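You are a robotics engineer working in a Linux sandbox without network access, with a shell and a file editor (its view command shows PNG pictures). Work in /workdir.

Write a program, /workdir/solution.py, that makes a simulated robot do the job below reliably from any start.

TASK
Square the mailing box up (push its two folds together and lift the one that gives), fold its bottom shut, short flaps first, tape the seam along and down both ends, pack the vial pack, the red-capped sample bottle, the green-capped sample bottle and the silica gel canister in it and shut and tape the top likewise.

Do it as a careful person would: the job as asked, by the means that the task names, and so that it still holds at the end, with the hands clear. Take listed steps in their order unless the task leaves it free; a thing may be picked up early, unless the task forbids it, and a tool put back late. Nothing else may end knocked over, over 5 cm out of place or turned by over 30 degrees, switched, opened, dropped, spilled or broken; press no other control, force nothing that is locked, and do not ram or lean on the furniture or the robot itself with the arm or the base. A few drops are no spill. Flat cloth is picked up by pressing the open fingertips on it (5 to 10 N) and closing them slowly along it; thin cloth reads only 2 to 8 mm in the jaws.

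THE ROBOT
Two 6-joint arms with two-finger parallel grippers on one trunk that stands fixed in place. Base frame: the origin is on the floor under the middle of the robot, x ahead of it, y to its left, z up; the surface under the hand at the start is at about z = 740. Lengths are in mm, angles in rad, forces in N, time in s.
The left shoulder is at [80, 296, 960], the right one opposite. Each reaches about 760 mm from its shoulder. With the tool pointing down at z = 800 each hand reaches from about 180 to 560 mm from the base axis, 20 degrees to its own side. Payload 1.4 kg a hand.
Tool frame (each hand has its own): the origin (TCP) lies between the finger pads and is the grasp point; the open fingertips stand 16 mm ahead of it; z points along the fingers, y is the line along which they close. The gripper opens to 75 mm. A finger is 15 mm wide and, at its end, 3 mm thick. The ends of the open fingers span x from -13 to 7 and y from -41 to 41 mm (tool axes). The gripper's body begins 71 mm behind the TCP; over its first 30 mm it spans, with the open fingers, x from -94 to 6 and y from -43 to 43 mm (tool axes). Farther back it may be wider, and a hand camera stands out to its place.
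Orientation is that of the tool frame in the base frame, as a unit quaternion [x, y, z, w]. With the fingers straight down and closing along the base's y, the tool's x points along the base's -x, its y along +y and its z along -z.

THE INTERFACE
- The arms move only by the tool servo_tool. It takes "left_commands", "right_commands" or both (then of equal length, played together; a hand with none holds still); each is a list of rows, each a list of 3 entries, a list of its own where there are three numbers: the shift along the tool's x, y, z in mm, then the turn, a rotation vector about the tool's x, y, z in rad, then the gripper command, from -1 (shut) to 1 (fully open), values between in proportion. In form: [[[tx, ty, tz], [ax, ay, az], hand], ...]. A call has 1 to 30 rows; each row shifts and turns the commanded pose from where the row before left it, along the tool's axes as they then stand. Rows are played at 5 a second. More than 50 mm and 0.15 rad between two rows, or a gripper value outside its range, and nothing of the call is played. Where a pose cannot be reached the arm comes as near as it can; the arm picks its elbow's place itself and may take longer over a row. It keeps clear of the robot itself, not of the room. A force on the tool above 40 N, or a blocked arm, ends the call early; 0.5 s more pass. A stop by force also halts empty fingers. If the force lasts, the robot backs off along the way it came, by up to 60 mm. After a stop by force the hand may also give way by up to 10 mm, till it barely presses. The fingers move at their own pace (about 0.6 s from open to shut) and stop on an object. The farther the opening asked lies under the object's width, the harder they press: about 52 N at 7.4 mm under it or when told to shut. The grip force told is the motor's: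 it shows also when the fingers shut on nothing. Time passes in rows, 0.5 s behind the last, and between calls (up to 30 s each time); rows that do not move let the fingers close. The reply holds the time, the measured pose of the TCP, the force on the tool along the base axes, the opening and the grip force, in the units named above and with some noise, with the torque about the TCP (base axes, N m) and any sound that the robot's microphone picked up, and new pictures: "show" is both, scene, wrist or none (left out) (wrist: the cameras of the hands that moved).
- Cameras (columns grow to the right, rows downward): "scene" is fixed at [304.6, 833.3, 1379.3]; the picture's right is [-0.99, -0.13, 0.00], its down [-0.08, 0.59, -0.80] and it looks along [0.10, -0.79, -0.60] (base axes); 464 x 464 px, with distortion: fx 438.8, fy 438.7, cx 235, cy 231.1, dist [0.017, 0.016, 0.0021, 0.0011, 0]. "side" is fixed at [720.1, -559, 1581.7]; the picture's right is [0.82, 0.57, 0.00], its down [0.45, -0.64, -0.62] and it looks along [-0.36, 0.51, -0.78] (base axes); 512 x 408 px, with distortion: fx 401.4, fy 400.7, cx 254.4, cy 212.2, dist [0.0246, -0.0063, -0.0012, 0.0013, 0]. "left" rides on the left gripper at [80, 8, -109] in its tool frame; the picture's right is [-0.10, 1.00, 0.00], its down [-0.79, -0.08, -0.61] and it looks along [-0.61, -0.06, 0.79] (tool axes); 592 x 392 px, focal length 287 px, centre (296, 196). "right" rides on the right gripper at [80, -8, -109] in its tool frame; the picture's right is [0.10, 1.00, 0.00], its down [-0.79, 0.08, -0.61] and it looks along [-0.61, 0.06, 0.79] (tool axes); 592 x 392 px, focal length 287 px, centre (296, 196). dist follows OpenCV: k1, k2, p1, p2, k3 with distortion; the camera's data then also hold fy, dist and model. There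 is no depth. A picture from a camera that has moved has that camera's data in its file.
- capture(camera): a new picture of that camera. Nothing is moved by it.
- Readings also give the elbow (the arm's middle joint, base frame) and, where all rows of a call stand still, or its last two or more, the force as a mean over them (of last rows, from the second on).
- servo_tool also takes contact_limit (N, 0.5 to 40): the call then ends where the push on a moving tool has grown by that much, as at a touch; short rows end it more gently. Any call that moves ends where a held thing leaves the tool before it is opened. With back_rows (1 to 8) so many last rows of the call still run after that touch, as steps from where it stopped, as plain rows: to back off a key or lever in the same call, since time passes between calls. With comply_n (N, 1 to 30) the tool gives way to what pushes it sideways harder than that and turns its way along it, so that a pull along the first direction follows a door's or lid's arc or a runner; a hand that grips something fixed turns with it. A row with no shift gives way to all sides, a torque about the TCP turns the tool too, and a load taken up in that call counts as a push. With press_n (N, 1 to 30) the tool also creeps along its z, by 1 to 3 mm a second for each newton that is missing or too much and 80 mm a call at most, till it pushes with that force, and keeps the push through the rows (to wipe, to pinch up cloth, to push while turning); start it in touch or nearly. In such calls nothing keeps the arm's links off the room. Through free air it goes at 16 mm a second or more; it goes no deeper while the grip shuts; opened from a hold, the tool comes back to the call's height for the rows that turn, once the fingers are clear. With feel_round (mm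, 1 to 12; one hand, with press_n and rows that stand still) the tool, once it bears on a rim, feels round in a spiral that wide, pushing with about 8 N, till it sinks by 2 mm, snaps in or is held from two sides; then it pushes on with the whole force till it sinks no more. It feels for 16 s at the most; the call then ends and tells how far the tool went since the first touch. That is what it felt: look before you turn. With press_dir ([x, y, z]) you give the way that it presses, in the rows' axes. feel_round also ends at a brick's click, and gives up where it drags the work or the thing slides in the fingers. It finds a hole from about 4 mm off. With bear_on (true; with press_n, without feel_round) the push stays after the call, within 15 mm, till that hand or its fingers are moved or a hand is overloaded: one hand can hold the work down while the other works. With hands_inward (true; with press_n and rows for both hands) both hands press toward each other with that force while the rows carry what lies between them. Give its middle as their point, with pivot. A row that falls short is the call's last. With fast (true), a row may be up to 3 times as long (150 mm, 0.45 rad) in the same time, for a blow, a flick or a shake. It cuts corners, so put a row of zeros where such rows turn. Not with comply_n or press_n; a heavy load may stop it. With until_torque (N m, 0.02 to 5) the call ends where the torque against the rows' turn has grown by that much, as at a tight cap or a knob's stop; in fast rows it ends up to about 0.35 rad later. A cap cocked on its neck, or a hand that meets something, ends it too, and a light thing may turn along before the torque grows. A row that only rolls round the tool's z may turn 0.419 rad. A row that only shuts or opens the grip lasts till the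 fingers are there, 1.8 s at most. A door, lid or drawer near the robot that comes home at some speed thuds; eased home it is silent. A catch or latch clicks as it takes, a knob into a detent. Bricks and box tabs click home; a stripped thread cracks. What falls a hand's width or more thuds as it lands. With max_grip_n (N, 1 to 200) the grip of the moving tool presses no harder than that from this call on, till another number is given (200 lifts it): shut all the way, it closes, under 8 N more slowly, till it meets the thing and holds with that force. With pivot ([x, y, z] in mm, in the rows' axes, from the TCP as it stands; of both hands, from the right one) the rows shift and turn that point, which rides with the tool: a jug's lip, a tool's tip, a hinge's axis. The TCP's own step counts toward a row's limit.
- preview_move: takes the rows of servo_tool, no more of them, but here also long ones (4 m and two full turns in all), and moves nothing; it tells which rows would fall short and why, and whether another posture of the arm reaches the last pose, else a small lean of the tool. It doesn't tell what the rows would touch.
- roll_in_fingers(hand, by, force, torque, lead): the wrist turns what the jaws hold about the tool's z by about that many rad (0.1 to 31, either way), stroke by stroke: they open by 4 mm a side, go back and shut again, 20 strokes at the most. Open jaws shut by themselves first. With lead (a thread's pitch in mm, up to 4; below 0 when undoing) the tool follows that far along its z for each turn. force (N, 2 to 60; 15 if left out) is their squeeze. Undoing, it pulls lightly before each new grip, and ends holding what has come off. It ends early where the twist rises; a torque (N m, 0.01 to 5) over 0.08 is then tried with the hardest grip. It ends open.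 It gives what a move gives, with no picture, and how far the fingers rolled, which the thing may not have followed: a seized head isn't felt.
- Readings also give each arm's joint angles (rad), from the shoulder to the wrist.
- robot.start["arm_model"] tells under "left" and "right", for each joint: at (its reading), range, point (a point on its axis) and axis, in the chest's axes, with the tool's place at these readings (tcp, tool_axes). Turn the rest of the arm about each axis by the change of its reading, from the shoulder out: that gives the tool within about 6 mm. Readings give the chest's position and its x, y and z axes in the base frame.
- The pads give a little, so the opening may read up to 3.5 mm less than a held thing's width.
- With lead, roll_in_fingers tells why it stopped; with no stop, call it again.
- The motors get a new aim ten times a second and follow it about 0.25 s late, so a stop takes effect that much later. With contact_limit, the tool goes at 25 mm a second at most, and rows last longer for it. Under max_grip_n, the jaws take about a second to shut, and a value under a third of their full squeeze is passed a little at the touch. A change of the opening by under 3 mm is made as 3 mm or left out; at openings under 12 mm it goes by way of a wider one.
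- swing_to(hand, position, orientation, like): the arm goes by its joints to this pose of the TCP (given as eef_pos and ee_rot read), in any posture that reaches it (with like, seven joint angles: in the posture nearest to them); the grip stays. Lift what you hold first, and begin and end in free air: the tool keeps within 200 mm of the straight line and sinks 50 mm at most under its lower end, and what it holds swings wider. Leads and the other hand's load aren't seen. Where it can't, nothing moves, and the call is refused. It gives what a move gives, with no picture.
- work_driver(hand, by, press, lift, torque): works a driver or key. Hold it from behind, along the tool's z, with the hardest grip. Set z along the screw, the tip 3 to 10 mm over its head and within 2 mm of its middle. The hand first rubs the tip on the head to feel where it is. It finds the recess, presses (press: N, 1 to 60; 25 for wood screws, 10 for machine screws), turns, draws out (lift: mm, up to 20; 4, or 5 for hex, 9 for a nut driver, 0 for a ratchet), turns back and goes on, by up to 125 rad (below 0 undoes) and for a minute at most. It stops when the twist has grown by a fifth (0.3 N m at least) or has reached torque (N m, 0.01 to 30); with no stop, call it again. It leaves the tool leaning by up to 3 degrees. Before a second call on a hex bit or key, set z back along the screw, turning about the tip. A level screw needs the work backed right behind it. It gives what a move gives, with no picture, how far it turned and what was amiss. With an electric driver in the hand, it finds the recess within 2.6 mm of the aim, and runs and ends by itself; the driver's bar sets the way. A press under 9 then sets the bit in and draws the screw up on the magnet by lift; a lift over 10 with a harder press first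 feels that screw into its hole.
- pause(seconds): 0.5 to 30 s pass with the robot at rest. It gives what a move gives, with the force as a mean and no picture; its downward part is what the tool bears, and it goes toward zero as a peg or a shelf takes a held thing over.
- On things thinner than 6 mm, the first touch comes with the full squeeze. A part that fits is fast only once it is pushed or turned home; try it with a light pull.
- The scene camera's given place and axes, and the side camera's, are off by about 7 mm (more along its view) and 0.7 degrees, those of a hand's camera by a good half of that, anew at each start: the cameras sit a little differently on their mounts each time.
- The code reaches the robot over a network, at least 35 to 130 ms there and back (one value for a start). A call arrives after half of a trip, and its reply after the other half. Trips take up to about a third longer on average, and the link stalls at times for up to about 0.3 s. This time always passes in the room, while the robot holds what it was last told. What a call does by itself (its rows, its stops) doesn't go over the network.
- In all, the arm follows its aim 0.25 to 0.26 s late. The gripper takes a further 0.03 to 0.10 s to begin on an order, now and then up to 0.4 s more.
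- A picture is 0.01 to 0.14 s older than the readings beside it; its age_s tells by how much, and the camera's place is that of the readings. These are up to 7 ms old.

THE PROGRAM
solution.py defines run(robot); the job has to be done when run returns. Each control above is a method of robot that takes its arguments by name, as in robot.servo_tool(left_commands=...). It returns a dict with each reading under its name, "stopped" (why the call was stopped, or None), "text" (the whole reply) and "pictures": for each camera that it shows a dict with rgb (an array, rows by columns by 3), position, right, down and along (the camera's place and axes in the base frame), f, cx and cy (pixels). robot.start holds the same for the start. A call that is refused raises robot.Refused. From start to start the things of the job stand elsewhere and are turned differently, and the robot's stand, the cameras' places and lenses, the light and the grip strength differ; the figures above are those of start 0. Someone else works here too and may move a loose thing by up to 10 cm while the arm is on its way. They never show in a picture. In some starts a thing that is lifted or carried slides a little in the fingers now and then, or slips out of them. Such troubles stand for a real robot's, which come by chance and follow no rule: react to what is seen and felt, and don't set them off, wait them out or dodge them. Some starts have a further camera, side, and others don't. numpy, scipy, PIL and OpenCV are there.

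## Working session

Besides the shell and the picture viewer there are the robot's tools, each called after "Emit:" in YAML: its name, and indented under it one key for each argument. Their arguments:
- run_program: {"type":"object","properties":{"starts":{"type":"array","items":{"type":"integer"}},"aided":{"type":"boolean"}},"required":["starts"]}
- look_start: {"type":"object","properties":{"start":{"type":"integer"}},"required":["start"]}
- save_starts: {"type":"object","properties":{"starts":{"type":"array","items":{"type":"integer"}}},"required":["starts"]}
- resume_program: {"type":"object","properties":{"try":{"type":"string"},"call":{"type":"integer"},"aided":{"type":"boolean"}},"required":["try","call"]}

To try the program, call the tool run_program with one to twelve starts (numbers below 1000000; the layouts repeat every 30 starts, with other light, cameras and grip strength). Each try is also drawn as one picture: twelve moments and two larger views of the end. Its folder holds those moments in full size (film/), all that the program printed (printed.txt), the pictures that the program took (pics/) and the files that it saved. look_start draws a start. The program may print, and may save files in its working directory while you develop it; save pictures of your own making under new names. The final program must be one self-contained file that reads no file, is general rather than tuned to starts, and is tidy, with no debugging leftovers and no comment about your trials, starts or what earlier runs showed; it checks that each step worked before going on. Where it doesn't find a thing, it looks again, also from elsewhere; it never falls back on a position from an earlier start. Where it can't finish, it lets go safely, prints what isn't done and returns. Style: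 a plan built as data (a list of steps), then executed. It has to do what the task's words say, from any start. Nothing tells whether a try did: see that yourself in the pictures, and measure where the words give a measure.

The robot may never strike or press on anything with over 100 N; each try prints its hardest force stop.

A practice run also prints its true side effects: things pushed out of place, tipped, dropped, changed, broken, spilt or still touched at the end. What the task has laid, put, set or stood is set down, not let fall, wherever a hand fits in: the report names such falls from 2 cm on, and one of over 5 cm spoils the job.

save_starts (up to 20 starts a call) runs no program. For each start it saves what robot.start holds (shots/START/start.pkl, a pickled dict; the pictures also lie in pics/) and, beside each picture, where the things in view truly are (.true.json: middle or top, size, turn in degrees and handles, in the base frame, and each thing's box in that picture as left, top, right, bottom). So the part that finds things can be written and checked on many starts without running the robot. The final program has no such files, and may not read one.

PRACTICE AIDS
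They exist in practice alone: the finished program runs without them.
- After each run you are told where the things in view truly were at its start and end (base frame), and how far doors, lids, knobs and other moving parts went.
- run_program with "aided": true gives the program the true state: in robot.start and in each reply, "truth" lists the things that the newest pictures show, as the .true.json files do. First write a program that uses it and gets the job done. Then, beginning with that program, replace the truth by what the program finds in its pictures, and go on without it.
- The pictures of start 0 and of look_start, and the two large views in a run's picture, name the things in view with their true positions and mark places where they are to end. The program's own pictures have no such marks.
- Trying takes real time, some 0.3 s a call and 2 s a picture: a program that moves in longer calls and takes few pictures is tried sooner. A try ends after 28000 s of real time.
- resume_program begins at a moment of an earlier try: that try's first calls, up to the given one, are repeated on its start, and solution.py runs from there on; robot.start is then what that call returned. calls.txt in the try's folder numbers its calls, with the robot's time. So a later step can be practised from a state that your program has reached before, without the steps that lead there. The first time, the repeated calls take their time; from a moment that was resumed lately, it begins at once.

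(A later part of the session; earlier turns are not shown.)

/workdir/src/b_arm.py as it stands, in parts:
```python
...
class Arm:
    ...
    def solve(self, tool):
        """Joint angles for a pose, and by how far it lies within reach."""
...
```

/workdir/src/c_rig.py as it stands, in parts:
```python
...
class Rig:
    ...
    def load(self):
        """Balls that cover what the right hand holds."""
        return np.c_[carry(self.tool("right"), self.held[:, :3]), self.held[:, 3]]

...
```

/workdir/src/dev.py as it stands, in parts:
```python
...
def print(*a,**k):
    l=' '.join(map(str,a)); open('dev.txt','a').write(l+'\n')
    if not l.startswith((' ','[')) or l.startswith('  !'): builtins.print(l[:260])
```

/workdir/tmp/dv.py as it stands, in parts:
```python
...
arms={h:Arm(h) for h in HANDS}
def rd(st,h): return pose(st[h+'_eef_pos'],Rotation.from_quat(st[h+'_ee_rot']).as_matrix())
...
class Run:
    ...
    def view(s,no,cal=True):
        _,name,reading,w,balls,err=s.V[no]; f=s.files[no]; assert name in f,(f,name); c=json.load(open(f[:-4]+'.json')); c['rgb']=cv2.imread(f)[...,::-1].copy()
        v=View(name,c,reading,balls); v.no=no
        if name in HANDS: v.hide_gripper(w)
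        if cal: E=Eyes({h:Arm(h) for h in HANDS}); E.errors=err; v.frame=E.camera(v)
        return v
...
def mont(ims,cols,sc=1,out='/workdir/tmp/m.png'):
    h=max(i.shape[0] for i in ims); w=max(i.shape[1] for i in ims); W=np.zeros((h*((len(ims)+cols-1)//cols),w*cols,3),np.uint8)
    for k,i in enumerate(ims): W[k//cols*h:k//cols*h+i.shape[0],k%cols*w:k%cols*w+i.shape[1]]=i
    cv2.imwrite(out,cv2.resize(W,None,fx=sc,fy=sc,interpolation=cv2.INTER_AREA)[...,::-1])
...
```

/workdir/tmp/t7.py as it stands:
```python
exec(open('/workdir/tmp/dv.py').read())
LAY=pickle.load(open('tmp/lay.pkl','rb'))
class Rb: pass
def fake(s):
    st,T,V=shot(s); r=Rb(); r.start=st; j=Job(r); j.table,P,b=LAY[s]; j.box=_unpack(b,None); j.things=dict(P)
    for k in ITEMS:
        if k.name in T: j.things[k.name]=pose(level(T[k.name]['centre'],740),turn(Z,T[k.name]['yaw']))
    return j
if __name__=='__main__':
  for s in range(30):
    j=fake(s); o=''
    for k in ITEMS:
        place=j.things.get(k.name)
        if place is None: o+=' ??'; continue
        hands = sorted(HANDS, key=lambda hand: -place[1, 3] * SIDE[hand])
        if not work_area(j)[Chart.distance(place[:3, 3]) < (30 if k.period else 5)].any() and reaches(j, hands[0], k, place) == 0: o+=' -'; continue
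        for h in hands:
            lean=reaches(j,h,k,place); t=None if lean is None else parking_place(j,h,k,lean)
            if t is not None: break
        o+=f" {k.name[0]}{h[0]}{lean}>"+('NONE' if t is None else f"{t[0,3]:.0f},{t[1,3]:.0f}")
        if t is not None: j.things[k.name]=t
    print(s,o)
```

```bash
cd /workdir && cat tmp/dv.py; cat lg; cat tmp/u10.py; cat pic; ls runs | tail -12; cat runs/076_start3/dev.txt | grep -v '^  ' | cut -c1-220
```

```text
import pickle,json,glob,sys,time,os
for f in sorted(glob.glob('/workdir/src/?_*.py'))+['/workdir/src/dev.py']: exec(compile(open(f).read(),f,'exec'))
arms={h:Arm(h) for h in HANDS}
def rd(st,h): return pose(st[h+'_eef_pos'],Rotation.from_quat(st[h+'_ee_rot']).as_matrix())
def mkview(st,n,pic):
    balls=np.vstack([arms[h].balls(rd(st,h),st[h+'_width']) for h in HANDS if h!=n])
    v=View(n,pic,rd(st,n) if n in HANDS else None,balls)
    if n in HANDS: v.hide_gripper(st[n+'_width'])
    return v
def shot(s):
    st=pickle.load(open(f'/workdir/shots/{s}/start.pkl','rb')); T={}
    for f in glob.glob(f'/workdir/shots/{s}/pics/*.true.json'):
        for t in json.load(open(f))['things']: T[t['name'].replace('mailing box ','')]=t
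    return st,T,[mkview(st,n,p) for n,p in st['pictures'].items()]
def rundir(r):
    r,*s=str(r).split(':'); return glob.glob(f'/workdir/runs/{int(r):03d}_'+(f'start{s[0]}' if s else '*'))[0]
class Run:
    def __init__(s,r):
        s.d=rundir(r); s.__dict__.update(pickle.load(open(s.d+'/log.pkl','rb'))); s.V={v[0]:v for v in s.views}
        fs=sorted(f for f in glob.glob(s.d+'/pics/*.png') if '/000_' not in f); fs=fs[len(fs)-len(s.views):]; s.files=dict(zip(s.V,fs))
    def view(s,no,cal=True):
        _,name,reading,w,balls,err=s.V[no]; f=s.files[no]; assert name in f,(f,name); c=json.load(open(f[:-4]+'.json')); c['rgb']=cv2.imread(f)[...,::-1].copy()
        v=View(name,c,reading,balls); v.no=no
        if name in HANDS: v.hide_gripper(w)
        if cal: E=Eyes({h:Arm(h) for h in HANDS}); E.errors=err; v.frame=E.camera(v)
        return v
    def truth(s,upto=10**9):
        T={}
        for e in s.log[:upto-s.base+1]:
            for t in e[1].get('truth') or []: T[t['name'].replace('mailing box ','')]=t
        return T
    def job(s,k=-1):
        j=_unpack(s.snap[k][2],None); j.rig.eyes.arms=j.rig.arms; return j
def draw(v,box,k=2):
    im=cv2.resize(v.rgb,None,fx=k,fy=k,interpolation=cv2.INTER_CUBIC)
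    c=box.corners() if isinstance(box,Box) else box; m,n,e=v.rim(c)
    if len(m):
        px=v.project(m@c.reshape(-1,3)); o=v.find_edges(px,n,3)
        for p,x in zip(px,o): cv2.circle(im,tuple(((p+.5)*k-.5).round().astype(int)),max(1,k//2+1),(0,255,0) if abs(x)<1 else (255,255,0) if abs(x)<3 else (255,0,0),-1)
    return im
def mont(ims,cols,sc=1,out='/workdir/tmp/m.png'):
    h=max(i.shape[0] for i in ims); w=max(i.shape[1] for i in ims); W=np.zeros((h*((len(ims)+cols-1)//cols),w*cols,3),np.uint8)
    for k,i in enumerate(ims): W[k//cols*h:k//cols*h+i.shape[0],k%cols*w:k%cols*w+i.shape[1]]=i
    cv2.imwrite(out,cv2.resize(W,None,fx=sc,fy=sc,interpolation=cv2.INTER_AREA)[...,::-1])
def trueflat(T):
    m=T.get('mailing box')
    if m: return flat_box(vec(*m['centre'])+85*heading(m['yaw']),m['yaw'])
    k=T.get('back wall') or T['left wall']; a=azimuth(vec(*k['axis']))+90; return flat_box(vec(*k['centre'])+(-85 if 'back wall' in T else 120)*heading(a),a)
def clearance(a,b): return (np.linalg.norm(a[:,None,:3]-b[None,:,:3],axis=2)-a[:,None,3]-b[None,:,3]).min()
def ortho(v,c,yaw,z,W=120,H=120,s=2):
    a,b=np.meshgrid(np.arange(W*s)/s-W/2,H/2-np.arange(H*s)/s); P=level(c,z)+a[...,None]*heading(yaw)+b[...,None]*heading(yaw+90)
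    return v.sample(v.rgb,v.project(P)).copy()
def gridon(im,s=2,step=20):
    H,W=im.shape[:2]
    for x in range(-400,401,step):
        for y in range(-400,401,step): cv2.circle(im,(int(W/2+x*s),int(H/2+y*s)),2 if x==y==0 else 1,(0,255,0),-1)
    return im
#!/usr/bin/env python3
# lg run[:start] from to [names]
exec(open('/workdir/tmp/dv.py').read())
R=Run(sys.argv[1]); a,b=int(sys.argv[2]),int(sys.argv[3]); T=R.truth(a); j=R.job(0 if R.base else 1); hs=sys.argv[4] if len(sys.argv)>4 else 'lr'; extra=sys.argv[5].split(',') if len(sys.argv)>5 else []
for i in range(a,min(b+1,R.base+len(R.log))):
    n,r,aim=R.log[i-R.base]
    for t in r.get('truth') or []: T[t['name'].replace('mailing box ','')]=t
    if 'left_eef_pos' not in r: continue
    o=f"{i} {n[:4]}"
    for h in HANDS:
        if h[0] in hs: o+=f" {h[0].upper()}{carry(j.rig.arms[h].true_pose(rd(r,h)),TIP).round()} F{vec(*r[h+'_contact_force']).round()} w{r[h+'_width']:.0f}"
    m=T.get('mailing box',{}); o+=f" {m.get('centre')} {m.get('yaw')} t{m.get('tilt')} "+' '.join(f"{sh(k)}={t['now']:.0f}" for k,t in T.items() if 'now' in t and abs(t['now'])>3 and k not in('right wall','left wall'))
    for e in extra: o+=' '+str([(t['centre'],t.get('yaw'),t.get('tilt')) for k,t in T.items() if e in k])
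    print(o.replace('. ',' ').replace('.]',']').replace('.0,',',').replace('  ',' '),(r.get('stopped') or '')[:60],*[l[7:] for l in r['text'].split('\n') if l.startswith('heard')])
exec(open('tmp/dv.py').read())
for s in (3,22,7):
    R=Run(f'76:{s}'); c,e,aim=R.log[-1]; print([l for l in e['text'].split('\n') if 'reach' in l], np.degrees(arms['left'].solve(aim['left'])[0]), np.degrees(arms['left'].solve(rd(e,'left'))[0]), aim['left'][:3,3], aim['left'][:3,:3].round(2).tolist())
#!/usr/bin/env python3
# pic run cam cols scale [crop] [slice a:b]
import sys,glob,subprocess
d=glob.glob(f'/workdir/runs/{int(sys.argv[1]):03d}_*')[0]; fs=sorted(f for c in sys.argv[2].split(',') for f in glob.glob(d+f'/pics/*_{c}.png') if '/000_' not in f)
crop=sys.argv[5] if len(sys.argv)>5 and sys.argv[5]!='-' else ''
if len(sys.argv)>6: fs=eval(f'fs[{sys.argv[6]}]') if ':' in sys.argv[6] else [fs[int(i)] for i in sys.argv[6].split(',')]
subprocess.run(['/workdir/mont.py','/workdir/tmp/m.png',sys.argv[3],sys.argv[4]]+[f+('@'+crop if crop else '') for f in fs]); print(len(fs))
070_start22
071_start22
072_start22
073_start22
074_start22
075_start22
076_start0
076_start13
076_start22
076_start3
076_start7
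076_start9
[29 t36] find the box and the t box [348.  38. 828.] az-87 sh2 fl[0. 0. 0. 0.] err[-1. -0.  0.] 0.3 
[45 t73] make room: vial pack box [348.  38. 828.] az-87 sh2 fl[0. 0. 0. 0.] err[-1. -0.  0.] 0.3 
[61 t100] make room: red-capped  box [348.  38. 828.] az-87 sh2 fl[0. 0. 0. 0.] err[-1. -0.  0.] 0.3 
[76 t130] make room: green-cappe box [348.  38. 828.] az-87 sh2 fl[0. 0. 0. 0.] err[-1. -0.  0.] 0.3 
[91 t159] make room: silica gel  box [348.  38. 828.] az-87 sh2 fl[0. 0. 0. 0.] err[-1. -0.  0.] 0.3 
[102 t180] slide the flat box int box [428.  39. 828.] az-90 sh2 fl[0. 0. 0. 0.] err[-2. -1.  0.] 0.2 
[118 t210] lay the tape gun ready box [428.  39. 828.] az-90 sh2 fl[0. 0. 0. 0.] err[-2. -1.  0.] 0.2 
[126 t228] span -25 box [428.  39. 828.] az-90 sh2 fl[0. 0. 0. 0.] err[-3. -4.  0.] 0.2 lw=41
[127 t232] span -145 box [428.  39. 828.] az-90 sh2 fl[0. 0. 0. 0.] err[-2. -5.  2.] 0.2 lw=106
[132 t248] over box [428.  39. 828.] az-90 sh2 fl[0. 0. 0. 0.] err[-2. -9.  0.] 0.2 lw=135
[136 t256] square the box up box [427.  32. 828.] az-90 sh92 fl[0. 0. 0. 0.] err[-1. -2.  0.] -0.3 lw=92
[147 t280] stand it bottom up box [417. -16. 876.] az109 sh85 fl[-1.  0. -0.  1.] err[-4. -0. -0.] 0.5 lw=86
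[159 t302] n9 {'left': 104, 'right': 100} box [417. -16. 876.] az109 sh85 fl[-1.  0. -0.  1.] err[ -2. -14.  -0.] 4.5 bbf=-3 lbf=102 lw=88 rbf=100
[161 t316] reached {'left': 156, 'right': 154} box [417. -16. 876.] az109 sh85 fl[-1.  0. -0.  1.] err[ -2. -14.  -0.] 4.5 bbf=-3 lbf=156 lw=88 rbf=147
[165 t325] bottom: fold the short box [415. -19. 876.] az112 sh88 fl[-2. 92. -2. 92.] err[-4.  1. -0.] 0.6 bbf=-3 lbf=95 lw=88 rbf=92
[175 t356] rolled box [ 426. -110.  876.] az130 sh88 fl[-2. 92. -1. 92.] err[-0. -1. -0.] -0.7 bbf=82 lbf=95 lw=89 rbf=90
[181 t367] bottom: fold the far l box [ 426. -112.  876.] az129 sh88 fl[46. 92. -1. 92.] err[-1.  1. -0.] 0.6 bbf=48 lbf=95 lw=88 rbf=89
[188 t394] rolled box [ 426. -112.  876.] az129 sh88 fl[46. 92. -1. 92.] err[ 0. -1. -0.] 0.6 bbf=48 fbf=81 lbf=94 lw=88 rbf=89
[194 t404] bottom: fold the near  box [ 428. -114.  876.] az130 sh88 fl[47. 92. 47. 92.] err[-2.  1. -0.] 0.3 bbf=48 fbf=47 lbf=94 lw=88 rbf=89
[229 t481] held box [ 428. -114.  876.] az130 sh88 fl[90. 92. 90. 92.] err[-2.  2. -0.] 0.3 bbf=90 fbf=90 lbf=94 lw=88 rbf=90
[233 t486] lane -7.2 seam 0.5 -0.000 roller 8.0 48 box [ 428. -114.  876.] az130 sh88 fl[90. 92. 90. 92.] err[-2.  2. -0.] 0.3 bbf=90 fbf=90 lbf=94 lw=88 rbf=90
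[285 t598] bottom: tape the seam box [ 431. -111.  876.] az131 sh88 fl[89. 92. 89. 92.] err[-2.  2. -0.] -0.4 bbf=90 fbf=90 lbf=94 lw=88 rbf=90
[294 t618] turn the box to face t box [471.  -9. 876.] az97 sh90 fl[89. 92. 89. 92.] err[ 0.  5. -0.] 0.4 bbf=90 fbf=90 lbf=94 lw=88 rbf=90
[301 t634] top box [471.  -9. 876.] az97 sh90 fl[89. 92. 89. 92.] err[ 35.  -0. 126.] 1.4 bbf=90 fbf=90 lbf=93 lw=88 rbf=90
[306 t644] tip it onto its side box [432. -24. 828.] az-82 sh92 fl[0. 0. 0. 0.] err[-1.  1. -0.] 0.6 bbf=90 fbf=90 lbf=92 lw=88 rbf=90
[317 t670] stand it on its bottom box [406. -11. 792.] az109 sh93 fl[-0.  2.  0.  1.] err[-2. -2. -0.] 0.9 bbf=90 fbf=90 lbf=91 lw=88 rbf=90
[346 t720] pack the vial pack box [428. -10. 792.] az116 sh93 fl[-2.  2.  1.  3.] err[-1. -1. -0.] 0.6 bbf=90 fbf=90 lbf=91 lw=88 rbf=90
[369 t764] pack the red-capped sa box [428. -10. 792.] az116 sh92 fl[-1.  2.  0.  2.] err[-1. -0. -0.] -0.3 bbf=90 fbf=90 lbf=90 lw=88 rbf=90
[391 t807] pack the green-capped  box [428. -10. 792.] az116 sh92 fl[-1.  2.  1.  2.] err[-0. -0. -0.] -0.3 bbf=90 fbf=90 lbf=90 lw=88 rbf=90
[416 t852] pack the silica gel ca box [423. -11. 792.] az115 sh93 fl[-2.  2. -0.  1.] err[ 1. -0. -0.] 0.1 bbf=90 fbf=90 lbf=90 lw=88 rbf=90
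[428 t873] n9 {'left': 102, 'right': 98} box [423. -11. 792.] az115 sh93 fl[-2.  2. -0.  1.] err[ 0. -2. -0.] -0.9 bbf=90 fbf=90 lbf=90 lw=88 rtf=97 ltf=100 rbf=90
[430 t888] reached {'left': 152, 'right': 158} box [423. -11. 792.] az115 sh93 fl[-2.  2. -0.  1.] err[ 0. -2. -0.] -0.9 bbf=90 fbf=90 lbf=90 lw=88 rtf=153 ltf=147 rbf=90
[433 t896] top: fold the short fl box [422. -12. 792.] az114 sh93 fl[-2. 92. -0. 92.] err[ 0. -0. -0.] 0.1 bbf=90 fbf=90 lbf=90 lw=88 rtf=93 ltf=90 rbf=90
top: fold the far long flap: a move was cut short (out of reach)
real 2258 s 68 pics
```

```bash
cd /workdir && cat > tmp/u10.py <<'E'
exec(open('tmp/dv.py').read())
for s in (3,22):
    R=Run(f'76:{s}')
    for c,e,aim in R.log[-2:]:
        print(c, e['text'][:900]); 
        print(np.degrees(arms['left'].solve(aim['left'])[0]), np.degrees(arms['left'].solve(rd(e,'left'))[0]), aim['left'][:3,3], aim['left'][:3,:3].round(2).tolist())
E
python3 tmp/u10.py; tail -5 runs/076_start3/calls.txt | cut -c1-300
```

```text
capture taken
439 906.2 s servo_tool
440 909.3 s servo_tool
441 909.5 s capture
442 909.8 s capture
443 916.3 s servo_toolTraceback (most recent call last):
  File "/workdir/tmp/u10.py", line 6, in <module>
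    print(np.degrees(arms['left'].solve(aim['left'])[0]), np.degrees(arms['left'].solve(rd(e,'left'))[0]), aim['left'][:3,3], aim['left'][:3,:3].round(2).tolist())
                                                                                        ~~^^^^^^^^^^
  File "<string>", line 4, in rd
KeyError: 'left_eef_pos'
```

```bash
cd /workdir && cat > tmp/u10.py <<'E'
exec(open('tmp/dv.py').read())
for s in (3,22):
    R=Run(f'76:{s}')
    for c,e,aim in R.log[-1:]:
        print(c, e['text'][:1200]); 
        print(np.degrees(arms['left'].solve(aim['left'])[0]), np.degrees(arms['left'].solve(rd(e,'left'))[0]), aim['left'][:3,3], aim['left'][:3,:3].round(2).tolist())
E
python3 tmp/u10.py
```

```text
servo_tool time_s: 916.3
left_eef_pos: [383.1, -9.0, 861.9]
left_ee_rot: [0.587, 0.47, 0.193, 0.63]
left_contact_force: [0.2, -0.6, 6.3]
left_ft_torque: [-0.17, -0.04, 0.12]
left_width: 2.6
left_grip_force: 59.5
left_joint angles: [0.988, 0.709, 0.0, 2.532, -1
servo_tool time_s: 842.6
left_eef_pos: [391.3, -2.5, 862.5]
left_ee_rot: [0.59, 0.465, 0.218, 0.623]
left_contact_force: [-2.0, 1.6, 7.6]
left_ft_torque: [-0.2, -0.07, -0.01]
left_width: 2.5
left_grip_force: 55.2
left_joint angles: [0.969, 0.723, 0.0, 2.52, -1
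```

```bash
cd /workdir && cat > tmp/u10.py <<'E'
exec(open('tmp/dv.py').read())
for s in (3,22):
    R=Run(f'76:{s}')
    for c,e,aim in R.log[-1:]:
        print(c, [l for l in e['text'].split('\n') if not l.startswith(('left_','right_','chest'))]); 
        print(np.degrees(arms['left'].solve(aim['left'])[0]), np.degrees(arms['left'].solve(rd(e,'left'))[0]), aim['left'][:3,3], aim['left'][:3,:3].round(2).tolist())
E
python3 tmp/u10.py > tmp/o.txt 2>&1; cat tmp/o.txt
```

```text
servo_tool ['time_s: 916.3', "left hand out of reach, approached as far as the arm can: row 27 (row 27: the arm would meet the robot's body; short by 3.0 mm and 0.07 rad)", "left joints allow a turn about the tool's z of: [0.0, -2.618]"]
servo_tool ['time_s: 842.6', "left hand out of reach, approached as far as the arm can: row 27 (row 27: the arm would meet the robot's body; short by 3.0 mm and 0.07 rad)", "left joints allow a turn about the tool's z of: [0.0, -2.618]"]
```

```bash
cd /workdir && echo "print=builtins.print" >> tmp/dv.py && python3 tmp/u10.py; rm -f dev.txt; cat col.py | head -40
```

```text
servo_tool ['time_s: 916.3', "left hand out of reach, approached as far as the arm can: row 27 (row 27: the arm would meet the robot's body; short by 3.0 mm and 0.07 rad)", "left joints allow a turn about the tool's z of: [0.0, -2.618]"]
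[-58.   49.3 143.5 -85.4  25.5  76.6] [-56.6  40.7 145.  -87.5  22.1  65.3] [374.8   4.2 808.5] [[0.5, 0.28, 0.82], [0.86, -0.05, -0.5], [-0.1, 0.96, -0.27]]
servo_tool ['time_s: 842.6', "left hand out of reach, approached as far as the arm can: row 27 (row 27: the arm would meet the robot's body; short by 3.0 mm and 0.07 rad)", "left joints allow a turn about the tool's z of: [0.0, -2.618]"]
[-57.7  49.7 142.7 -85.4  27.   78.9] [-55.6  41.3 144.3 -87.6  22.9  67.9] [380.    7.  811.4] [[0.48, 0.25, 0.84], [0.88, -0.08, -0.48], [-0.05, 0.96, -0.26]]
exec(open('/workdir/lib.py').read()); exec(open('/workdir/exp/gun.py').read()); exec(open('/workdir/exp/fold2.py').read())
AL=Arm(V(60,300,959.8)); AR=Arm(V(60,-300,959.8))
def seg(a,b,r,n=6): return np.c_[np.linspace(a,b,n),np.full(n,r)]
def body(A,p,R):
    q,_=A.ik(p,R); p,R,P,ax=A.fk(q,True); B,S,E,J,W,_=P; T=lambda *v:p+R@V(*v)
    a=q[1]+q[2]-np.pi/2; r=V(np.cos(q[0]),np.sin(q[0]),0); up=r*np.sin(a)+Z*np.cos(a)
    return {'upper':seg(S,E,45),'fore':seg(E+55*up,J,45),'wrist':seg(J,W,48,3),'motor':seg(W,T(-44,0,-110),38,3),
      'palm':np.vstack([seg(T(-75,y,-88),T(-10,y,-88),22,3) for y in(-25,25)]),'fing':np.vstack([seg(T(-3,y,10),T(-15,y,-60),10,4) for y in (-40,40)]),'cam':seg(T(0,0,-125),T(80,0,-109),14,3)}
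def gunbody(roller,G):
    T=lambda *v:roller+G@(V(*v)-ROLLER)
    return {'handle':seg(T(-145,-17,0),T(-20,-17,0),20),'roll':np.array([[*T(35+28*np.cos(a),7.5+28*np.sin(a),0),30] for a in np.arange(0,6.28,.785)]),'nose':seg(T(90,-35,0),T(135,-45,0),28,3)}
def clear(a,b):
    return min((float((np.linalg.norm(x[:,None,:3]-y[None,:,:3],axis=2)-x[:,None,3]-y[None,:,3]).min()),i,j) for i,x in a.items() for j,y in b.items())
```

```bash
cd /workdir && cat > tmp/u11.py <<'E'
import pickle,glob,collections,re
for f in sorted(glob.glob('runs/0[67]*/log.pkl')):
    try: L=pickle.load(open(f,'rb'))
    except Exception as e: continue
    if not isinstance(L,dict): continue
    out=collections.Counter()
    for e in L['log']:
        r=e[1]
        if r.get('stopped'): out['S:'+re.sub(r'[\d.]+','#',r['stopped'])[:70]]+=1
        for l in r.get('text','').split('\n'):
            if l.startswith('heard') and 'rip' not in l and 'snap' not in l: out[l[:40]]+=1
    if out: print(f[5:-8],dict(out))
E
python3 tmp/u11.py; cat tmp/dry.py; ls runs/076_start3; ls runs | sed -n '60,200p' | tr '\n' ' '
```

```text
068_start13 {'heard: thud': 1}
068_start22 {'heard: thud': 1}
070_start22 {'heard: thud': 1}
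071_start22 {'heard: thud, thud': 1}
074_start22 {'S:stopped in row # (left hand): the arm was blocked (hand on something o': 1}
075_start22 {'S:stopped in row # (left hand): the held thing left the tool; the comman': 1}
076_start0 {'heard: thud': 1}
076_start13 {'heard: thud': 2}
076_start22 {'heard: thud': 1}
076_start3 {'heard: thud': 1}
076_start7 {'heard: thud': 1}
exec(open('/workdir/tmp/t7.py').read().split("if __name__")[0])
s0=int(sys.argv[1]); j=fake(s0); rig=j.rig; rig.reply=dict(rig.reply); j.box=flat_box(FLAT_PLACE,-90); j.gun_home=j.things.setdefault(GUN.name,pose(vec(555,-385,740),turn(Z,-16)))
for k,p in zip(ITEMS,((397,350),(290,-500),(353,470),(490,330))): j.things[k.name]=pose(vec(*p,740),turn(Z,8))
REP=[]; TRACE=[]
def setp(h,T):
    rig.reply[h+'_eef_pos']=T[:3,3]; rig.reply[h+'_ee_rot']=Rotation.from_matrix(T[:3,:3]).as_quat()
def note(kind,cmd,ln):
    B={h:arms[h].balls(rig.tool(h),(rig.grip[h]+1)*37.5) for h in HANDS}; R=np.vstack([B['right'],rig.load()])
    TRACE.append((STEP,ln,B['left'],R))
    for h,o in cmd.items():
        sl=arms[h].slack(o); q=arms[h].solve(o)[0]; col=(np.hypot(*(B[h][-34:,:2]-arms[h].base[:2]).T)-B[h][-34:,3]).min()
        REP.append((ln,h,sl.min(),int(sl.argmin()),clearance(B['left'],R),col,np.degrees(q[2])))
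def line():
    f=sys._getframe(2)
    while f.f_code.co_name in('settle','move','roll_to','overlook','travel','mv','tv'): f=f.f_back
    return f"{f.f_code.co_name}:{f.f_lineno}"
def mv(self,pace=25,swing=7,hold=0,options=None,**goals):
    P={h:[g] if isinstance(g,Goal) else g for h,g in goals.items()}; ln=line()
    for i in range(max(map(len,P.values()))):
        G={h:p[min(i,len(p)-1)] for h,p in P.items()}; A={h:rig.tool(h) for h in G}; O={h:self.order(h,g) for h,g in G.items()}
        for h,g in G.items():
            if g.grip is not None: rig.grip[h]=g.grip
        for f in(.33,.67,1):
            for h,g in G.items(): setp(h,blend(A[h],g.tool,f))
            note('m',{h:blend(rig.aim[h],O[h],f) for h in G},ln)
        rig.aim.update(O)
def tv(self,pace=40,**goals):
    ln=line(); Q={h:(arms[h].solve(rig.tool(h))[0],arms[h].solve(arms[h].reachable(g.tool))[0]) for h,g in goals.items()}
    for f in np.linspace(0,1,9)[1:]:
        for h in goals: setp(h,arms[h].tool(Q[h][0]+(Q[h][1]-Q[h][0])*f))
        note('t',{h:rig.tool(h) if f<1 else self.order(h,g) for h,g in goals.items()},ln)
    for h,g in goals.items(): rig.aim[h]=self.order(h,g); rig.grip[h]=rig.grip[h] if g.grip is None else g.grip
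def pl(self,paths,*a,**k):
    for h,p in paths.items(): setp(h,p[-1][0]); rig.aim[h]=p[-1][0]
Rig.move=mv; Rig.travel=tv; Rig.settle=lambda s,**g:mv(s,**g); Rig.play=pl; Rig.pause=lambda s,t:0; Rig.view=lambda s,n:None; Rig.width=lambda s,h:3
Rig.set_grip=lambda s,h,g,**k:s.grip.__setitem__(h,g)
look=lambda *a,**k:0; find=lambda job,kind,*a:job.things[kind.name]; holds=lambda *a:True; measure_gun=lambda *a,**k:0; tell=gtell=itell=lambda *a:0
for st in PLAN[6:]:
    STEP=st.name; REP.clear(); things=obstacles(j); n0=len(TRACE)
    try: st.act(j,*st.arguments)
    except Trouble as e: print('  TROUBLE',e)
    bad={}
    for ln,h,sl,k,cl,col,el in REP:
        for key,val,lim in ((f'{ln}{h[0]} j{k}',sl,2),(f'{ln} arms',cl,15),(f'{ln}{h[0]} col',col,110),(f'{ln}{h[0]} elb',-el,-140)):
            if val<lim: bad[key]=min(bad.get(key,999),round(val))
    print(st.name,bad)
pickle.dump(TRACE,open('/workdir/tmp/trace.pkl','wb'))
calls.txt
dev.txt
film
film.png
log.pkl
pics
printed.txt
solution.py
060_start0 061_start0 062_start0 063_start0 064_start0 065_start0 065_start13 065_start28 065_start9 066_start0 067_start0 068_start0 068_start13 068_start22 068_start3 069_start22 070_start22 071_start22 072_start22 073_start22 074_start22 075_start22 076_start0 076_start13 076_start22 076_start3 076_start7 076_start9 
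```

```bash
cd /workdir && cat > tmp/u11.py <<'E'
exec(open('tmp/dv.py').read())
for f in ('68:13','68:22','70:22','71:22','75:22','76:0','76:13','76:22','76:3','76:7'):
    R=Run(f)
    for i,e in enumerate(R.log):
        r=e[1]
        if r.get('stopped') or 'thud' in r.get('text',''):
            st=[s[1] for s in R.snap if s[0]<=i+R.base-1]
            print(f,i+R.base,st[-1:], (r.get('stopped') or '')[:300], 'thud' in r['text'], r['left_width'],r['right_width'])
E
python3 tmp/u11.py; cat runs/076_start3/printed.txt | tail -5; grep -rl "slip" runs/*/printed.txt | head; python3 - <<'E'
import json,glob
print(json.dumps(json.load(open(glob.glob('/workdir/shots/3/pics/*scene.true.json')[0])))[:3500])
E
```

```text
68:13 130 ['square the box up']  True 0.0 75.1
68:22 84 ['square the box up']  True 0.0 74.9
70:22 101 ['square the box up']  True 74.9 74.9
71:22 99 ['square the box up']  True 74.9 74.9
75:22 414 ['top: fold the far long flap'] stopped in row 14 (left hand): the held thing left the tool; the commanded pose is now the measured one False 0.0 74.9
76:0 356 ['pack the red-capped sample bottle']  True 75.0 75.0
76:13 386 ['pack the red-capped sample bottle']  True 75.1 74.7
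76:13 407 ['pack the green-capped sample bottle']  True 75.1 74.7
76:22 335 ['pack the red-capped sample bottle']  True 74.9 74.5
76:3 368 ['pack the red-capped sample bottle']  True 74.8 74.6
76:7 378 ['pack the red-capped sample bottle']  True 74.9 74.6
top: fold the far long flap: a move was cut short (out of reach)
real 2258 s 68 pics
{"time_s": 0.0, "things": [{"name": "mailing box", "centre": [347.0, 38.0, 742.0], "size": [240.0, 101.0, 4.0], "yaw": -87.0, "tilt": 0, "foot_top_z": [740.0, 743.0], "box": [173, 315, 230, 325]}, {"name": "vial pack", "centre": [280.0, 279.0, 759.0], "size": [80.0, 45.0, 38.0], "yaw": 114.0, "tilt": 0, "foot_top_z": [740.0, 778.0], "box": [201, 354, 238, 417]}, {"name": "mailing box inside", "top": [302.0, 35.0, 828.0], "size": [228.0, 158.0], "yaw": -87.0}, {"name": "red-capped sample bottle", "centre": [366.0, -313.0, 775.0], "size": [38.0, 38.0, 70.0], "yaw": -150.0, "tilt": 0, "foot_top_z": [740.0, 810.0]}, {"name": "green-capped sample bottle", "centre": [546.0, -62.0, 775.0], "size": [38.0, 38.0, 70.0], "yaw": -119.0, "tilt": 0, "foot_top_z": [740.0, 810.0], "box": [121, 193, 142, 227]}, {"name": "silica gel canister", "centre": [607.0, 71.0, 761.0], "size": [44.0, 44.0, 42.0], "yaw": 92.0, "tilt": 0, "foot_top_z": [740.0, 782.0], "box": [65, 242, 92, 271]}, {"name": "mailing box back bottom flap", "centre": [261.0, -137.0, 752.0], "handles": [[229.0, -177.0, 752.0]], "moves": "turns", "axis": [0.05, -1.0, 0.0], "pivot": [304.0, -135.0, 752.0], "now": 0.0, "shut_open": [90.0, 0.0], "box": [242, 176, 293, 255]}, {"name": "mailing box back wall", "centre": [355.0, -132.0, 752.0], "moves": "turns", "axis": [-1.0, -0.05, 0.0], "pivot": [361.0, -252.0, 750.0], "now": 178.0, "shut_open": [90.0, 0.0], "box": [192, 186, 249, 251]}, {"name":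 "mailing box front bottom flap", "centre": [253.0, 33.0, 742.0], "handles": [[216.0, 70.0, 742.0]], "moves": "turns", "axis": [-0.05, 1.0, 0.0], "pivot": [296.0, 35.0, 742.0], "now": 0.0, "shut_open": [90.0, 0.0], "box": [230, 250, 285, 330]}, {"name": "mailing box left bottom flap", "centre": [255.0, 68.0, 749.0], "handles": [[222.0, 39.0, 750.0]], "moves": "turns", "axis": [0.05, -1.0, 0.03], "pivot": [298.0, 70.0, 749.0], "now": 0.0, "shut_open": [90.0, 0.0], "box": [227, 251, 283, 328]}, {"name": "mailing box left wall", "centre": [345.0, 73.0, 749.0], "moves": "turns", "axis": [-1.0, -0.05, 0.0], "pivot": [349.0, -12.0, 750.0], "now": 2.0, "shut_open": [90.0, 0.0], "box": [175, 245, 241, 324]}, {"name": "mailing box back top flap", "centre": [449.0, -128.0, 752.0], "handles": [[484.0, -126.0, 752.0]], "moves": "turns", "axis": [-0.05, 1.0, 0.0], "pivot": [406.0, -130.0, 752.0], "now": 0.0, "shut_open": [90.0, 0.0], "box": [152, 168, 209, 244]}, {"name": "mailing box right top flap", "centre": [447.0, -163.0, 745.0], "handles": [[481.0, -161.0, 745.0]], "moves": "turns", "axis": [0.05, -1.0, 0.03], "pivot": [403.0, -165.0, 745.0], "now": -0.0, "shut_open": [90.0, 0.0]}, {"name": "mailing box left top flap", "centre": [435.0, 77.0, 749.0], "handles": [[470.0, 79.0, 749.0]], "moves": "turns", "axis": [-0.05, 1.0, -0.03], "pivot": [392.0, 75.0, 749.0], "now": 0.0, "shut_open": [90.0, 0.0], "box": [130, 242, 194, 316]}, {"name": "mailing box front top flap", "centre": [441.0, 42.0, 742.0], "handles": [[475.0, 44.0, 742.0]], "moves": "turns", "axis": [0.05, -1.0, 0.0], "pivot": [397.0, 40.0, 742.0], "now": 0.0, "shut_open": [90.0, 0.0], "box": [128, 240, 193, 317]}]}
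```

```bash
cd /workdir && ./lg 76:3 326 346 l vial | sed 's/bbf.*rbf=90//' ; for s in 0 13 22 7; do grep -A1 -E "on its bottom|pack the" runs/076_start$s/dev.txt | cut -c1-150 | grep -v '^--'; done
```

```text
326 serv L[407 290 756] F[1 0 0] w44 [486, 16, 792.0] -70.0 t90  [([402, 289, 759.0], 178, 0)] 
327 serv L[401 288 862] F[-1 -0 -2] w44 [486, 16, 792.0] -70.0 t90  [([397, 288, 865.0], 179, 1)] 
328 serv L[397 284 970] F[ 0 0 -1] w44 [486, 16, 792.0] -70.0 t90  [([394, 285, 973.0], 179, 1)] 
329 serv L[434 -12 978] F[-8 7 -5] w44 [486, 16, 792.0] -70.0 t90  [([432, -9, 980.0], 109, 17)] 
330 serv L[431 -10 859] F[ 5 -5 1] w44 [486, 16, 792.0] -70.0 t90  [([429, -7, 860.0], 110, 4)] 
331 serv L[432 -10 840] F[-1 1 -2] w44 [486, 16, 792.0] -70.0 t90  [([429, -8, 841.0], 110, 2)] 
332 serv L[433 -7 836] F[-2 2 -0] w44 [486, 16, 792.0] -70.0 t90  [([429, -6, 837.0], 110, 1)] 
333 serv L[433 -6 837] F[-3 2 -1] w44 [486, 16, 792.0] -70.0 t90  [([429, -5, 838.0], 110, 1)] 
334 serv L[432 -9 803] F[-4 4 -1] w44 [486, 16, 792.0] -70.0 t90  [([430, -7, 804.0], 110, 1)] 
335 serv L[433 -10 772] F[ 1 -0 0] w44 [486, 16, 792.0] -70.0 t90  [([431, -7, 773.0], 110, 0)] 
336 serv L[434 -9 769] F[-4 3 0] w44 [486, 16, 792.0] -70.0 t90  [([432, -8, 771.0], 110, 1)] 
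337 serv L[434 -8 770] F[ 1 -2 -0] w44 [486, 16, 792.0] -70.0 t90  [([431, -7, 771.0], 110, 1)] 
338 serv L[438 -12 766] F[-5 4 1] w44 [486, 16, 792.0] -70.0 t90  [([436, -12, 768.0], 110, 2)] 
339 serv L[438 -13 766] F[-0 -0 -0] w55 [486, 16, 792.0] -70.0 t90  [([436, -11, 765.0], 110, 3)] 
340 serv L[431 -8 801] F[-3 2 -1] w55 [486, 16, 792.0] -70.0 t90  [([434, -11, 765.0], 112, 3)] 
341 serv L[400 -19 802] F[-7 7 -0] w28 [486, 16, 792.0] -70.0 t90  [([434, -11, 765.0], 112, 3)] 
342 serv L[441 -10 769] F[-4 2 0] w0 [505, 29, 792.0] -63.0 t90  [([463, 0, 765.0], 117, 3)] 
343 serv L[429 -13 959] F[ 3 -2 1] w0 [505, 28, 792.0] -63.0 t90  [([462, 0, 765.0], 117, 3)] 
344 serv L[ 296 210 1079] F[3 1 2] w75 [505, 28, 792.0] -63.0 t90  [([462, 0, 765.0], 117, 3)] 
[307 t645] stand it on its bottom box [407.  -5. 792.] az108 sh91 fl[-2. -0.  1.  0.] err[-3.  1. -0.] -0.3 bbf=90 rbf=90 fbf=90 lbf=90 lw=88
    [('v', array([ -5., -51., -78.]), 3)]
[334 t692] pack the vial pack box [415.  -4. 792.] az111 sh91 fl[-2. -1.  1.  2.] err[-2.  2. -0.] -0.1 bbf=90 rbf=90 fbf=90 lbf=90 lw=88
    [('v', array([ -6., -58., -78.]), 3), ('r', array([  9.,  30., -80.]), 90)]
[357 t739] pack the red-capped sa box [417.  -4. 792.] az111 sh91 fl[-2. -2.  1.  1.] err[-1.  2. -0.] -0.3 bbf=90 rbf=90 fbf=90 lbf=90 lw=88
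    [('v', array([ -6., -58., -78.]), 3), ('r', array([ -1.,  34., -80.]), 90), ('g', array([ 64., -15., -76.]), 90)]
[381 t782] pack the green-capped  box [418.  -4. 792.] az111 sh90 fl[-2. -2.  1.  1.] err[-2.  2. -0.] -0.2 bbf=90 rbf=90 fbf=90 lbf=90 lw=88
    [('v', array([ -5., -59., -78.]), 3), ('r', array([ 13.,  32., -80.]), 90), ('g', array([ 72., -21., -76.]), 90), ('s', array([-27.,  33., -76.]),
[404 t824] pack the silica gel ca box [415.   1. 792.] az110 sh90 fl[-2. -2.  1. -1.] err[-2.  1. -0.] -0.2 bbf=90 rbf=90 fbf=90 lbf=90 lw=88
[416 t846] n9 {'left': 88, 'right': 86} box [415.   1. 792.] az110 sh90 fl[-2. -2.  1. -1.] err[-4. -2. -0.] -1.2 bbf=90 rbf=90 fbf=90 lbf=90 lw=88 rt
[337 t698] stand it on its bottom box [405.  -6. 792.] az109 sh93 fl[-2. -3.  1.  1.] err[ 3. -5. -0.] 0.1 lbf=90 lw=88 fbf=90 bbf=90 rbf=90
    [('v', array([ -5., -29., -78.]), 3)]
[363 t745] pack the vial pack box [424.  -1. 792.] az109 sh92 fl[-2. -2.  1.  0.] err[ 2. -4. -0.] -0.4 lbf=90 lw=88 fbf=90 bbf=90 rbf=90
    [('v', array([ -6., -28., -78.]), 3), ('r', array([ 97., -43., -76.]), 90)]
[387 t789] pack the red-capped sa box [425.  -1. 792.] az110 sh92 fl[-2. -2.  1.  1.] err[ 4. -4. -0.] -0.7 lbf=90 lw=88 fbf=90 bbf=90 rbf=90
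    [('v', array([ -1., -45., -78.]), 3), ('r', array([ 97., -43., -76.]), 90), ('g', array([  4.,  35., -80.]), 90)]
[409 t829] pack the green-capped  box [426.  -1. 792.] az109 sh92 fl[-2. -2.  1.  0.] err[ 2. -4. -0.] -0.5 lbf=90 lw=88 fbf=90 bbf=90 rbf=90
    [('v', array([ -2., -46., -78.]), 3), ('r', array([ 97., -44., -76.]), 90), ('g', array([ 24.,  32., -80.]), 90), ('s', array([-22.,  33., -72.]),
[433 t870] pack the silica gel ca box [424.  -1. 792.] az109 sh92 fl[-2. -2. -0. -1.] err[ 2. -4. -0.] 0.0 lbf=90 lw=88 fbf=90 bbf=90 rbf=90
[445 t892] n9 {'left': 106, 'right': 102} box [424.  -1. 792.] az109 sh92 fl[-2. -2. -0. -1.] err[ 1. -6. -0.] -2.0 ltf=103 lbf=90 lw=88 fbf=90 bbf=90
[285 t599] stand it on its bottom box [407.  -9. 792.] az108 sh92 fl[-2. -2. -2. -1.] err[ 0. -1. -0.] -0.2 bbf=90 rbf=90 fbf=90 lbf=91 lw=88
    [('v', array([ -0., -39., -76.]), 0)]
[313 t650] pack the vial pack box [430.  -5. 792.] az115 sh92 fl[-1. -2. -1.  1.] err[-0. -2. -0.] -0.5 bbf=90 rbf=90 fbf=90 lbf=90 lw=88
    [('v', array([  0., -38., -76.]), 0), ('r', array([-100.,  -47.,  -76.]), 90)]
[336 t695] pack the red-capped sa box [430.  -6. 792.] az115 sh92 fl[-1. -4. -1.  3.] err[ 1. -2. -0.] -0.6 bbf=90 rbf=90 fbf=90 lbf=90 lw=88
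    [('v', array([ -0., -39., -76.]), 0), ('r', array([-100.,  -47.,  -76.]), 90), ('g', array([ 14.,   3., -64.]), 0)]
[362 t736] pack the green-capped  box [431.  -5. 792.] az114 sh92 fl[-1. -2. -1.  1.] err[-1. -2. -0.] -0.4 bbf=90 rbf=90 fbf=90 lbf=90 lw=88
    [('v', array([ -0., -37., -76.]), 0), ('r', array([-100.,  -45.,  -76.]), 90), ('g', array([ 15.,   4., -64.]), 0), ('s', array([-22.,  32., -76.]
[388 t779] pack the silica gel ca box [431.  -6. 792.] az114 sh92 fl[-1. -1. -2.  1.] err[-1. -1. -0.] -0.1 bbf=90 rbf=90 fbf=90 lbf=90 lw=88
[400 t801] n9 {'left': 104, 'right': 104} box [431.  -6. 792.] az114 sh92 fl[-1. -1. -2.  1.] err[-0. -3. -0.] -2.1 bbf=90 rbf=90 fbf=90 lbf=90 lw=88 
[329 t682] stand it on its bottom box [407.  -3. 792.] az109 sh92 fl[-2.  1. -0.  1.] err[-1.  1. -0.] -0.3 fbf=90 lbf=90 bbf=90 rbf=90 lw=88
    [('v', array([ -2., -43., -76.]), 0)]
[355 t727] pack the vial pack box [429.  -2. 792.] az115 sh92 fl[-2.  0. -0.  3.] err[-1.  4. -0.] -0.0 fbf=90 lbf=90 bbf=90 rbf=90 lw=88
    [('v', array([ -2., -43., -76.]), 0), ('r', array([-22., -35., -38.]), 90)]
[379 t769] pack the red-capped sa box [429.  -2. 792.] az115 sh93 fl[-2.  0. -0.  3.] err[-1.  3. -0.] -0.1 fbf=90 lbf=90 bbf=90 rbf=90 lw=88
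    [('v', array([ -2., -43., -76.]), 0), ('r', array([-25., -34., -38.]), 90), ('g', array([ 16.,   4., -64.]), 0)]
[404 t812] pack the green-capped  box [430.  -2. 792.] az115 sh93 fl[-2. -3.  0.  2.] err[-3.  3. -0.] 0.2 fbf=90 lbf=90 bbf=90 rbf=90 lw=88
    [('v', array([ -3., -43., -76.]), 0), ('r', array([-27., -50., -38.]), 90), ('g', array([ 16.,   4., -64.]), 0), ('s', array([-23.,  30., -76.]), 
[427 t854] pack the silica gel ca box [429.  -2. 792.] az115 sh93 fl[-2. -4. -0.  2.] err[-2.  3. -0.] 0.2 fbf=90 lbf=90 bbf=90 rbf=90 lw=88
[439 t875] n9 {'left': 102, 'right': 94} box [429.  -2. 792.] az115 sh93 fl[-2. -4. -0.  2.] err[-2.  2. -0.] -0.8 fbf=90 lbf=90 bbf=90 rbf=90 lw=88 l
```

```bash
cd /workdir && cat > tmp/u12.py <<'E'
exec(open('tmp/dv.py').read())
ims=[]
for s in (0,3,13,22,7,9):
    R=Run(f'76:{s}')
    a=[x[0] for x in R.snap if x[1] and 'turn the box' in x[1]][0]; b=[x[0] for x in R.snap if x[1] and 'pack the vial' in x[1]][0]
    nos=[n for n in R.V if a-3<=n<=b]
    print(s,[(n,R.V[n][1]) for n in nos])
    for n in (nos[0],nos[-2],nos[-1]): ims.append(R.view(n).rgb)
mont(ims,3,0.8)
E
python3 tmp/u12.py; grep -A62 "lane" runs/076_start13/dev.txt | cut -c1-110 | head -64
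```

```text
0 [(272, 'side'), (273, 'right'), (282, 'left'), (283, 'right'), (284, 'side'), (295, 'left'), (305, 'side'), (306, 'scene'), (307, 'left')]
3 [(284, 'side'), (285, 'left'), (294, 'right'), (305, 'left'), (306, 'side'), (316, 'side'), (317, 'right')]
13 [(306, 'left'), (314, 'right'), (325, 'side'), (326, 'left'), (336, 'side'), (337, 'left')]
22 [(253, 'side'), (254, 'left'), (263, 'right'), (273, 'side'), (274, 'left'), (284, 'side'), (285, 'left')]
7 [(288, 'right'), (297, 'right'), (306, 'right'), (317, 'left'), (318, 'right'), (328, 'side'), (329, 'right')]
9 [(251, 'left'), (257, 'right'), (267, 'left'), (277, 'left')]
[255 t519] lane -2.5 seam 0.0 -0.000 roller 2.2 41 box [ 431. -108.  876.] az130 sh87 fl[90. 92. 90. 92.] err[
  -162 -62 -40 0 0 [-159.   -1.  -55.] [-162.    2.  -53.] l-40 sk0 ti-0 
  -152 -62 -40 0 0 [-148.   -2.  -63.] [-150.    0.  -61.] l-41 sk1 ti1 
  -136 -62 -40 2 2 [-131.   -3.  -53.] [-136.    0.  -51.] l-41 sk-0 ti-1 
  -131 -62 -40 4 2 [-129.   -2.  -53.] [-135.   -0.  -51.] l-39 sk1 ti-0 
  -129 -46 -40 4 2 [-128.   -3.  -42.] [-135.   -3.  -41.] l-39 sk2 ti-0 r
  -128 -30 -40 4 2 [-128.   -3.  -26.] [-135.   -2.  -25.] l-40 sk2 ti-0 r
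  -128 -14 -40 4 2 [-128.   -4.  -11.] [-136.   -2.  -11.] l-39 sk2 ti0 r
  -128 -3 -38 3 2 [-111.    1.   12.] [-118.    4.   14.] l-41 sk-1 ti0 r
  -108 12 -32 2 -5 [-110.   -1.   11.] [-115.    2.   14.] l-29 sk-0 ti0 
  -95 11 -22 2 -7 [-97.  -5.  10.] [-102.   -2.   14.] l-21 sk-0 ti0 
  -78 10 -12 2 -8 [-65.  -0.   9.] [-68.   3.  13.] l-14 sk-1 ti1 r
  -60 9 -5 2 -9 [-45.  -1.   9.] [-50.   2.  13.] l-6 sk-0 ti1 r
  -30 9 0 2 -8 [-18.  -2.   9.] [-21.   0.  14.] l0 sk-0 ti0 r
  0 9 5 2 -8 [14. -4.  9.] [10. -1. 14.] l5 sk-0 ti-0 r
  30 9 10 2 -8 [43. -4.  9.] [40. -1. 13.] l10 sk-0 ti0 r
  58 9 10 2 -8 [72. -3.  9.] [67. -1. 14.] l11 sk-0 ti0 r
  82 9 15 2 -8 [97. -3. 10.] [91. -0. 14.] l15 sk1 ti0 r
  100 10 35 2 -7 [114.  -6.  10.] [107.  -3.  15.] l37 sk0 ti-0 r
  108 10 55 2 -6 [122.  -5.  10.] [118.  -4.  14.] l56 sk-0 ti0 
  112 10 68 2 -4 [139.  -7.  -7.] [138.  -6.  -5.] l65 sk-1 ti-0 
  147 -7 72 2 -4 [168.  -3. -32.] [167.  -1. -32.] l71 sk1 ti1 
  168 -12 74 -3 -2 [156.  17. -16.] [154.  17. -15.] l80 sk6 ti1 
  156 -16 74 -6 -2 [137.  17. -16.] [137.  17. -15.] l80 sk5 ti1 
  137 -27 74 -6 -2 [134.  -5. -31.] [135.  -4. -30.] l75 sk-1 ti-0 r
  134 -38 74 -6 -2 [134.  -7. -40.] [135.  -6. -38.] l74 sk-1 ti-0 r
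  134 -51 62 -6 -2 [134.  -8. -44.] [136.  -7. -42.] l64 sk-1 ti-1 
  134 -64 62 -6 -2 [134.  -6. -56.] [136.  -5. -54.] l63 sk-1 ti-0 
  134 -62 50 -4 -2 [135.  -6. -60.] [135.  -5. -57.] l51 sk-0 ti0 
  135 -62 40 -4 -2 [134.  -4. -62.] [138.  -2. -61.] l40 sk-0 ti1 s
  170 -60 25 0 0 [177.  -7. -58.] [178.  -4. -56.] l25 sk-0 ti0 
  175 50 15 0 0 [183.  -6.  54.] [183.  -3.  56.] l15 sk-0 ti0 
  0 90 0 0 0 [ 3. -1. 92.] [ 4.  3. 94.] l0 sk-1 ti1 
[306 t630] bottom: tape the seam box [ 429. -106.  876.] az130 sh88 fl[91. 92. 91. 92.] err[ 2. -3. -0.] -0.4 
[314 t649] turn the box to face t box [470.  -9. 876.] az95 sh90 fl[91. 92. 91. 92.] err[ 4.  0. -0.] 0.8 lbf=
[321 t664] top box [470.  -9. 876.] az95 sh90 fl[91. 92. 91. 92.] err[ 41.  -2. 126.] -0.2 lbf=92 lw=88 fbf=90
[326 t674] tip it onto its side box [432. -20. 828.] az-85 sh92 fl[0. 0. 0. 0.] err[ 1. -4. -0.] 0.2 lbf=92 lw
[337 t698] stand it on its bottom box [405.  -6. 792.] az109 sh93 fl[-2. -3.  1.  1.] err[ 3. -5. -0.] 0.1 lbf
    [('v', array([ -5., -29., -78.]), 3)]
[363 t745] pack the vial pack box [424.  -1. 792.] az109 sh92 fl[-2. -2.  1.  0.] err[ 2. -4. -0.] -0.4 lbf=90
    [('v', array([ -6., -28., -78.]), 3), ('r', array([ 97., -43., -76.]), 90)]
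[387 t789] pack the red-capped sa box [425.  -1. 792.] az110 sh92 fl[-2. -2.  1.  1.] err[ 4. -4. -0.] -0.7 lb
    [('v', array([ -1., -45., -78.]), 3), ('r', array([ 97., -43., -76.]), 90), ('g', array([  4.,  35., -80.]
[409 t829] pack the green-capped  box [426.  -1. 792.] az109 sh92 fl[-2. -2.  1.  0.] err[ 2. -4. -0.] -0.5 lb
    [('v', array([ -2., -46., -78.]), 3), ('r', array([ 97., -44., -76.]), 90), ('g', array([ 24.,  32., -80.]
[433 t870] pack the silica gel ca box [424.  -1. 792.] az109 sh92 fl[-2. -2. -0. -1.] err[ 2. -4. -0.] 0.0 lbf
[445 t892] n9 {'left': 106, 'right': 102} box [424.  -1. 792.] az109 sh92 fl[-2. -2. -0. -1.] err[ 1. -6. -0.]
[447 t906] reached {'left': 156, 'right': 150} box [424.  -1. 792.] az109 sh92 fl[-2. -2. -0. -1.] err[ 1. -6.
[451 t914] top: fold the short fl box [423.  -1. 792.] az108 sh92 fl[-2. 92. -0. 92.] err[ 1. -4. -0.] -0.6 lt
top: fold the far long flap: a move was cut short (out of reach)
real 2346 s 74 pics
```

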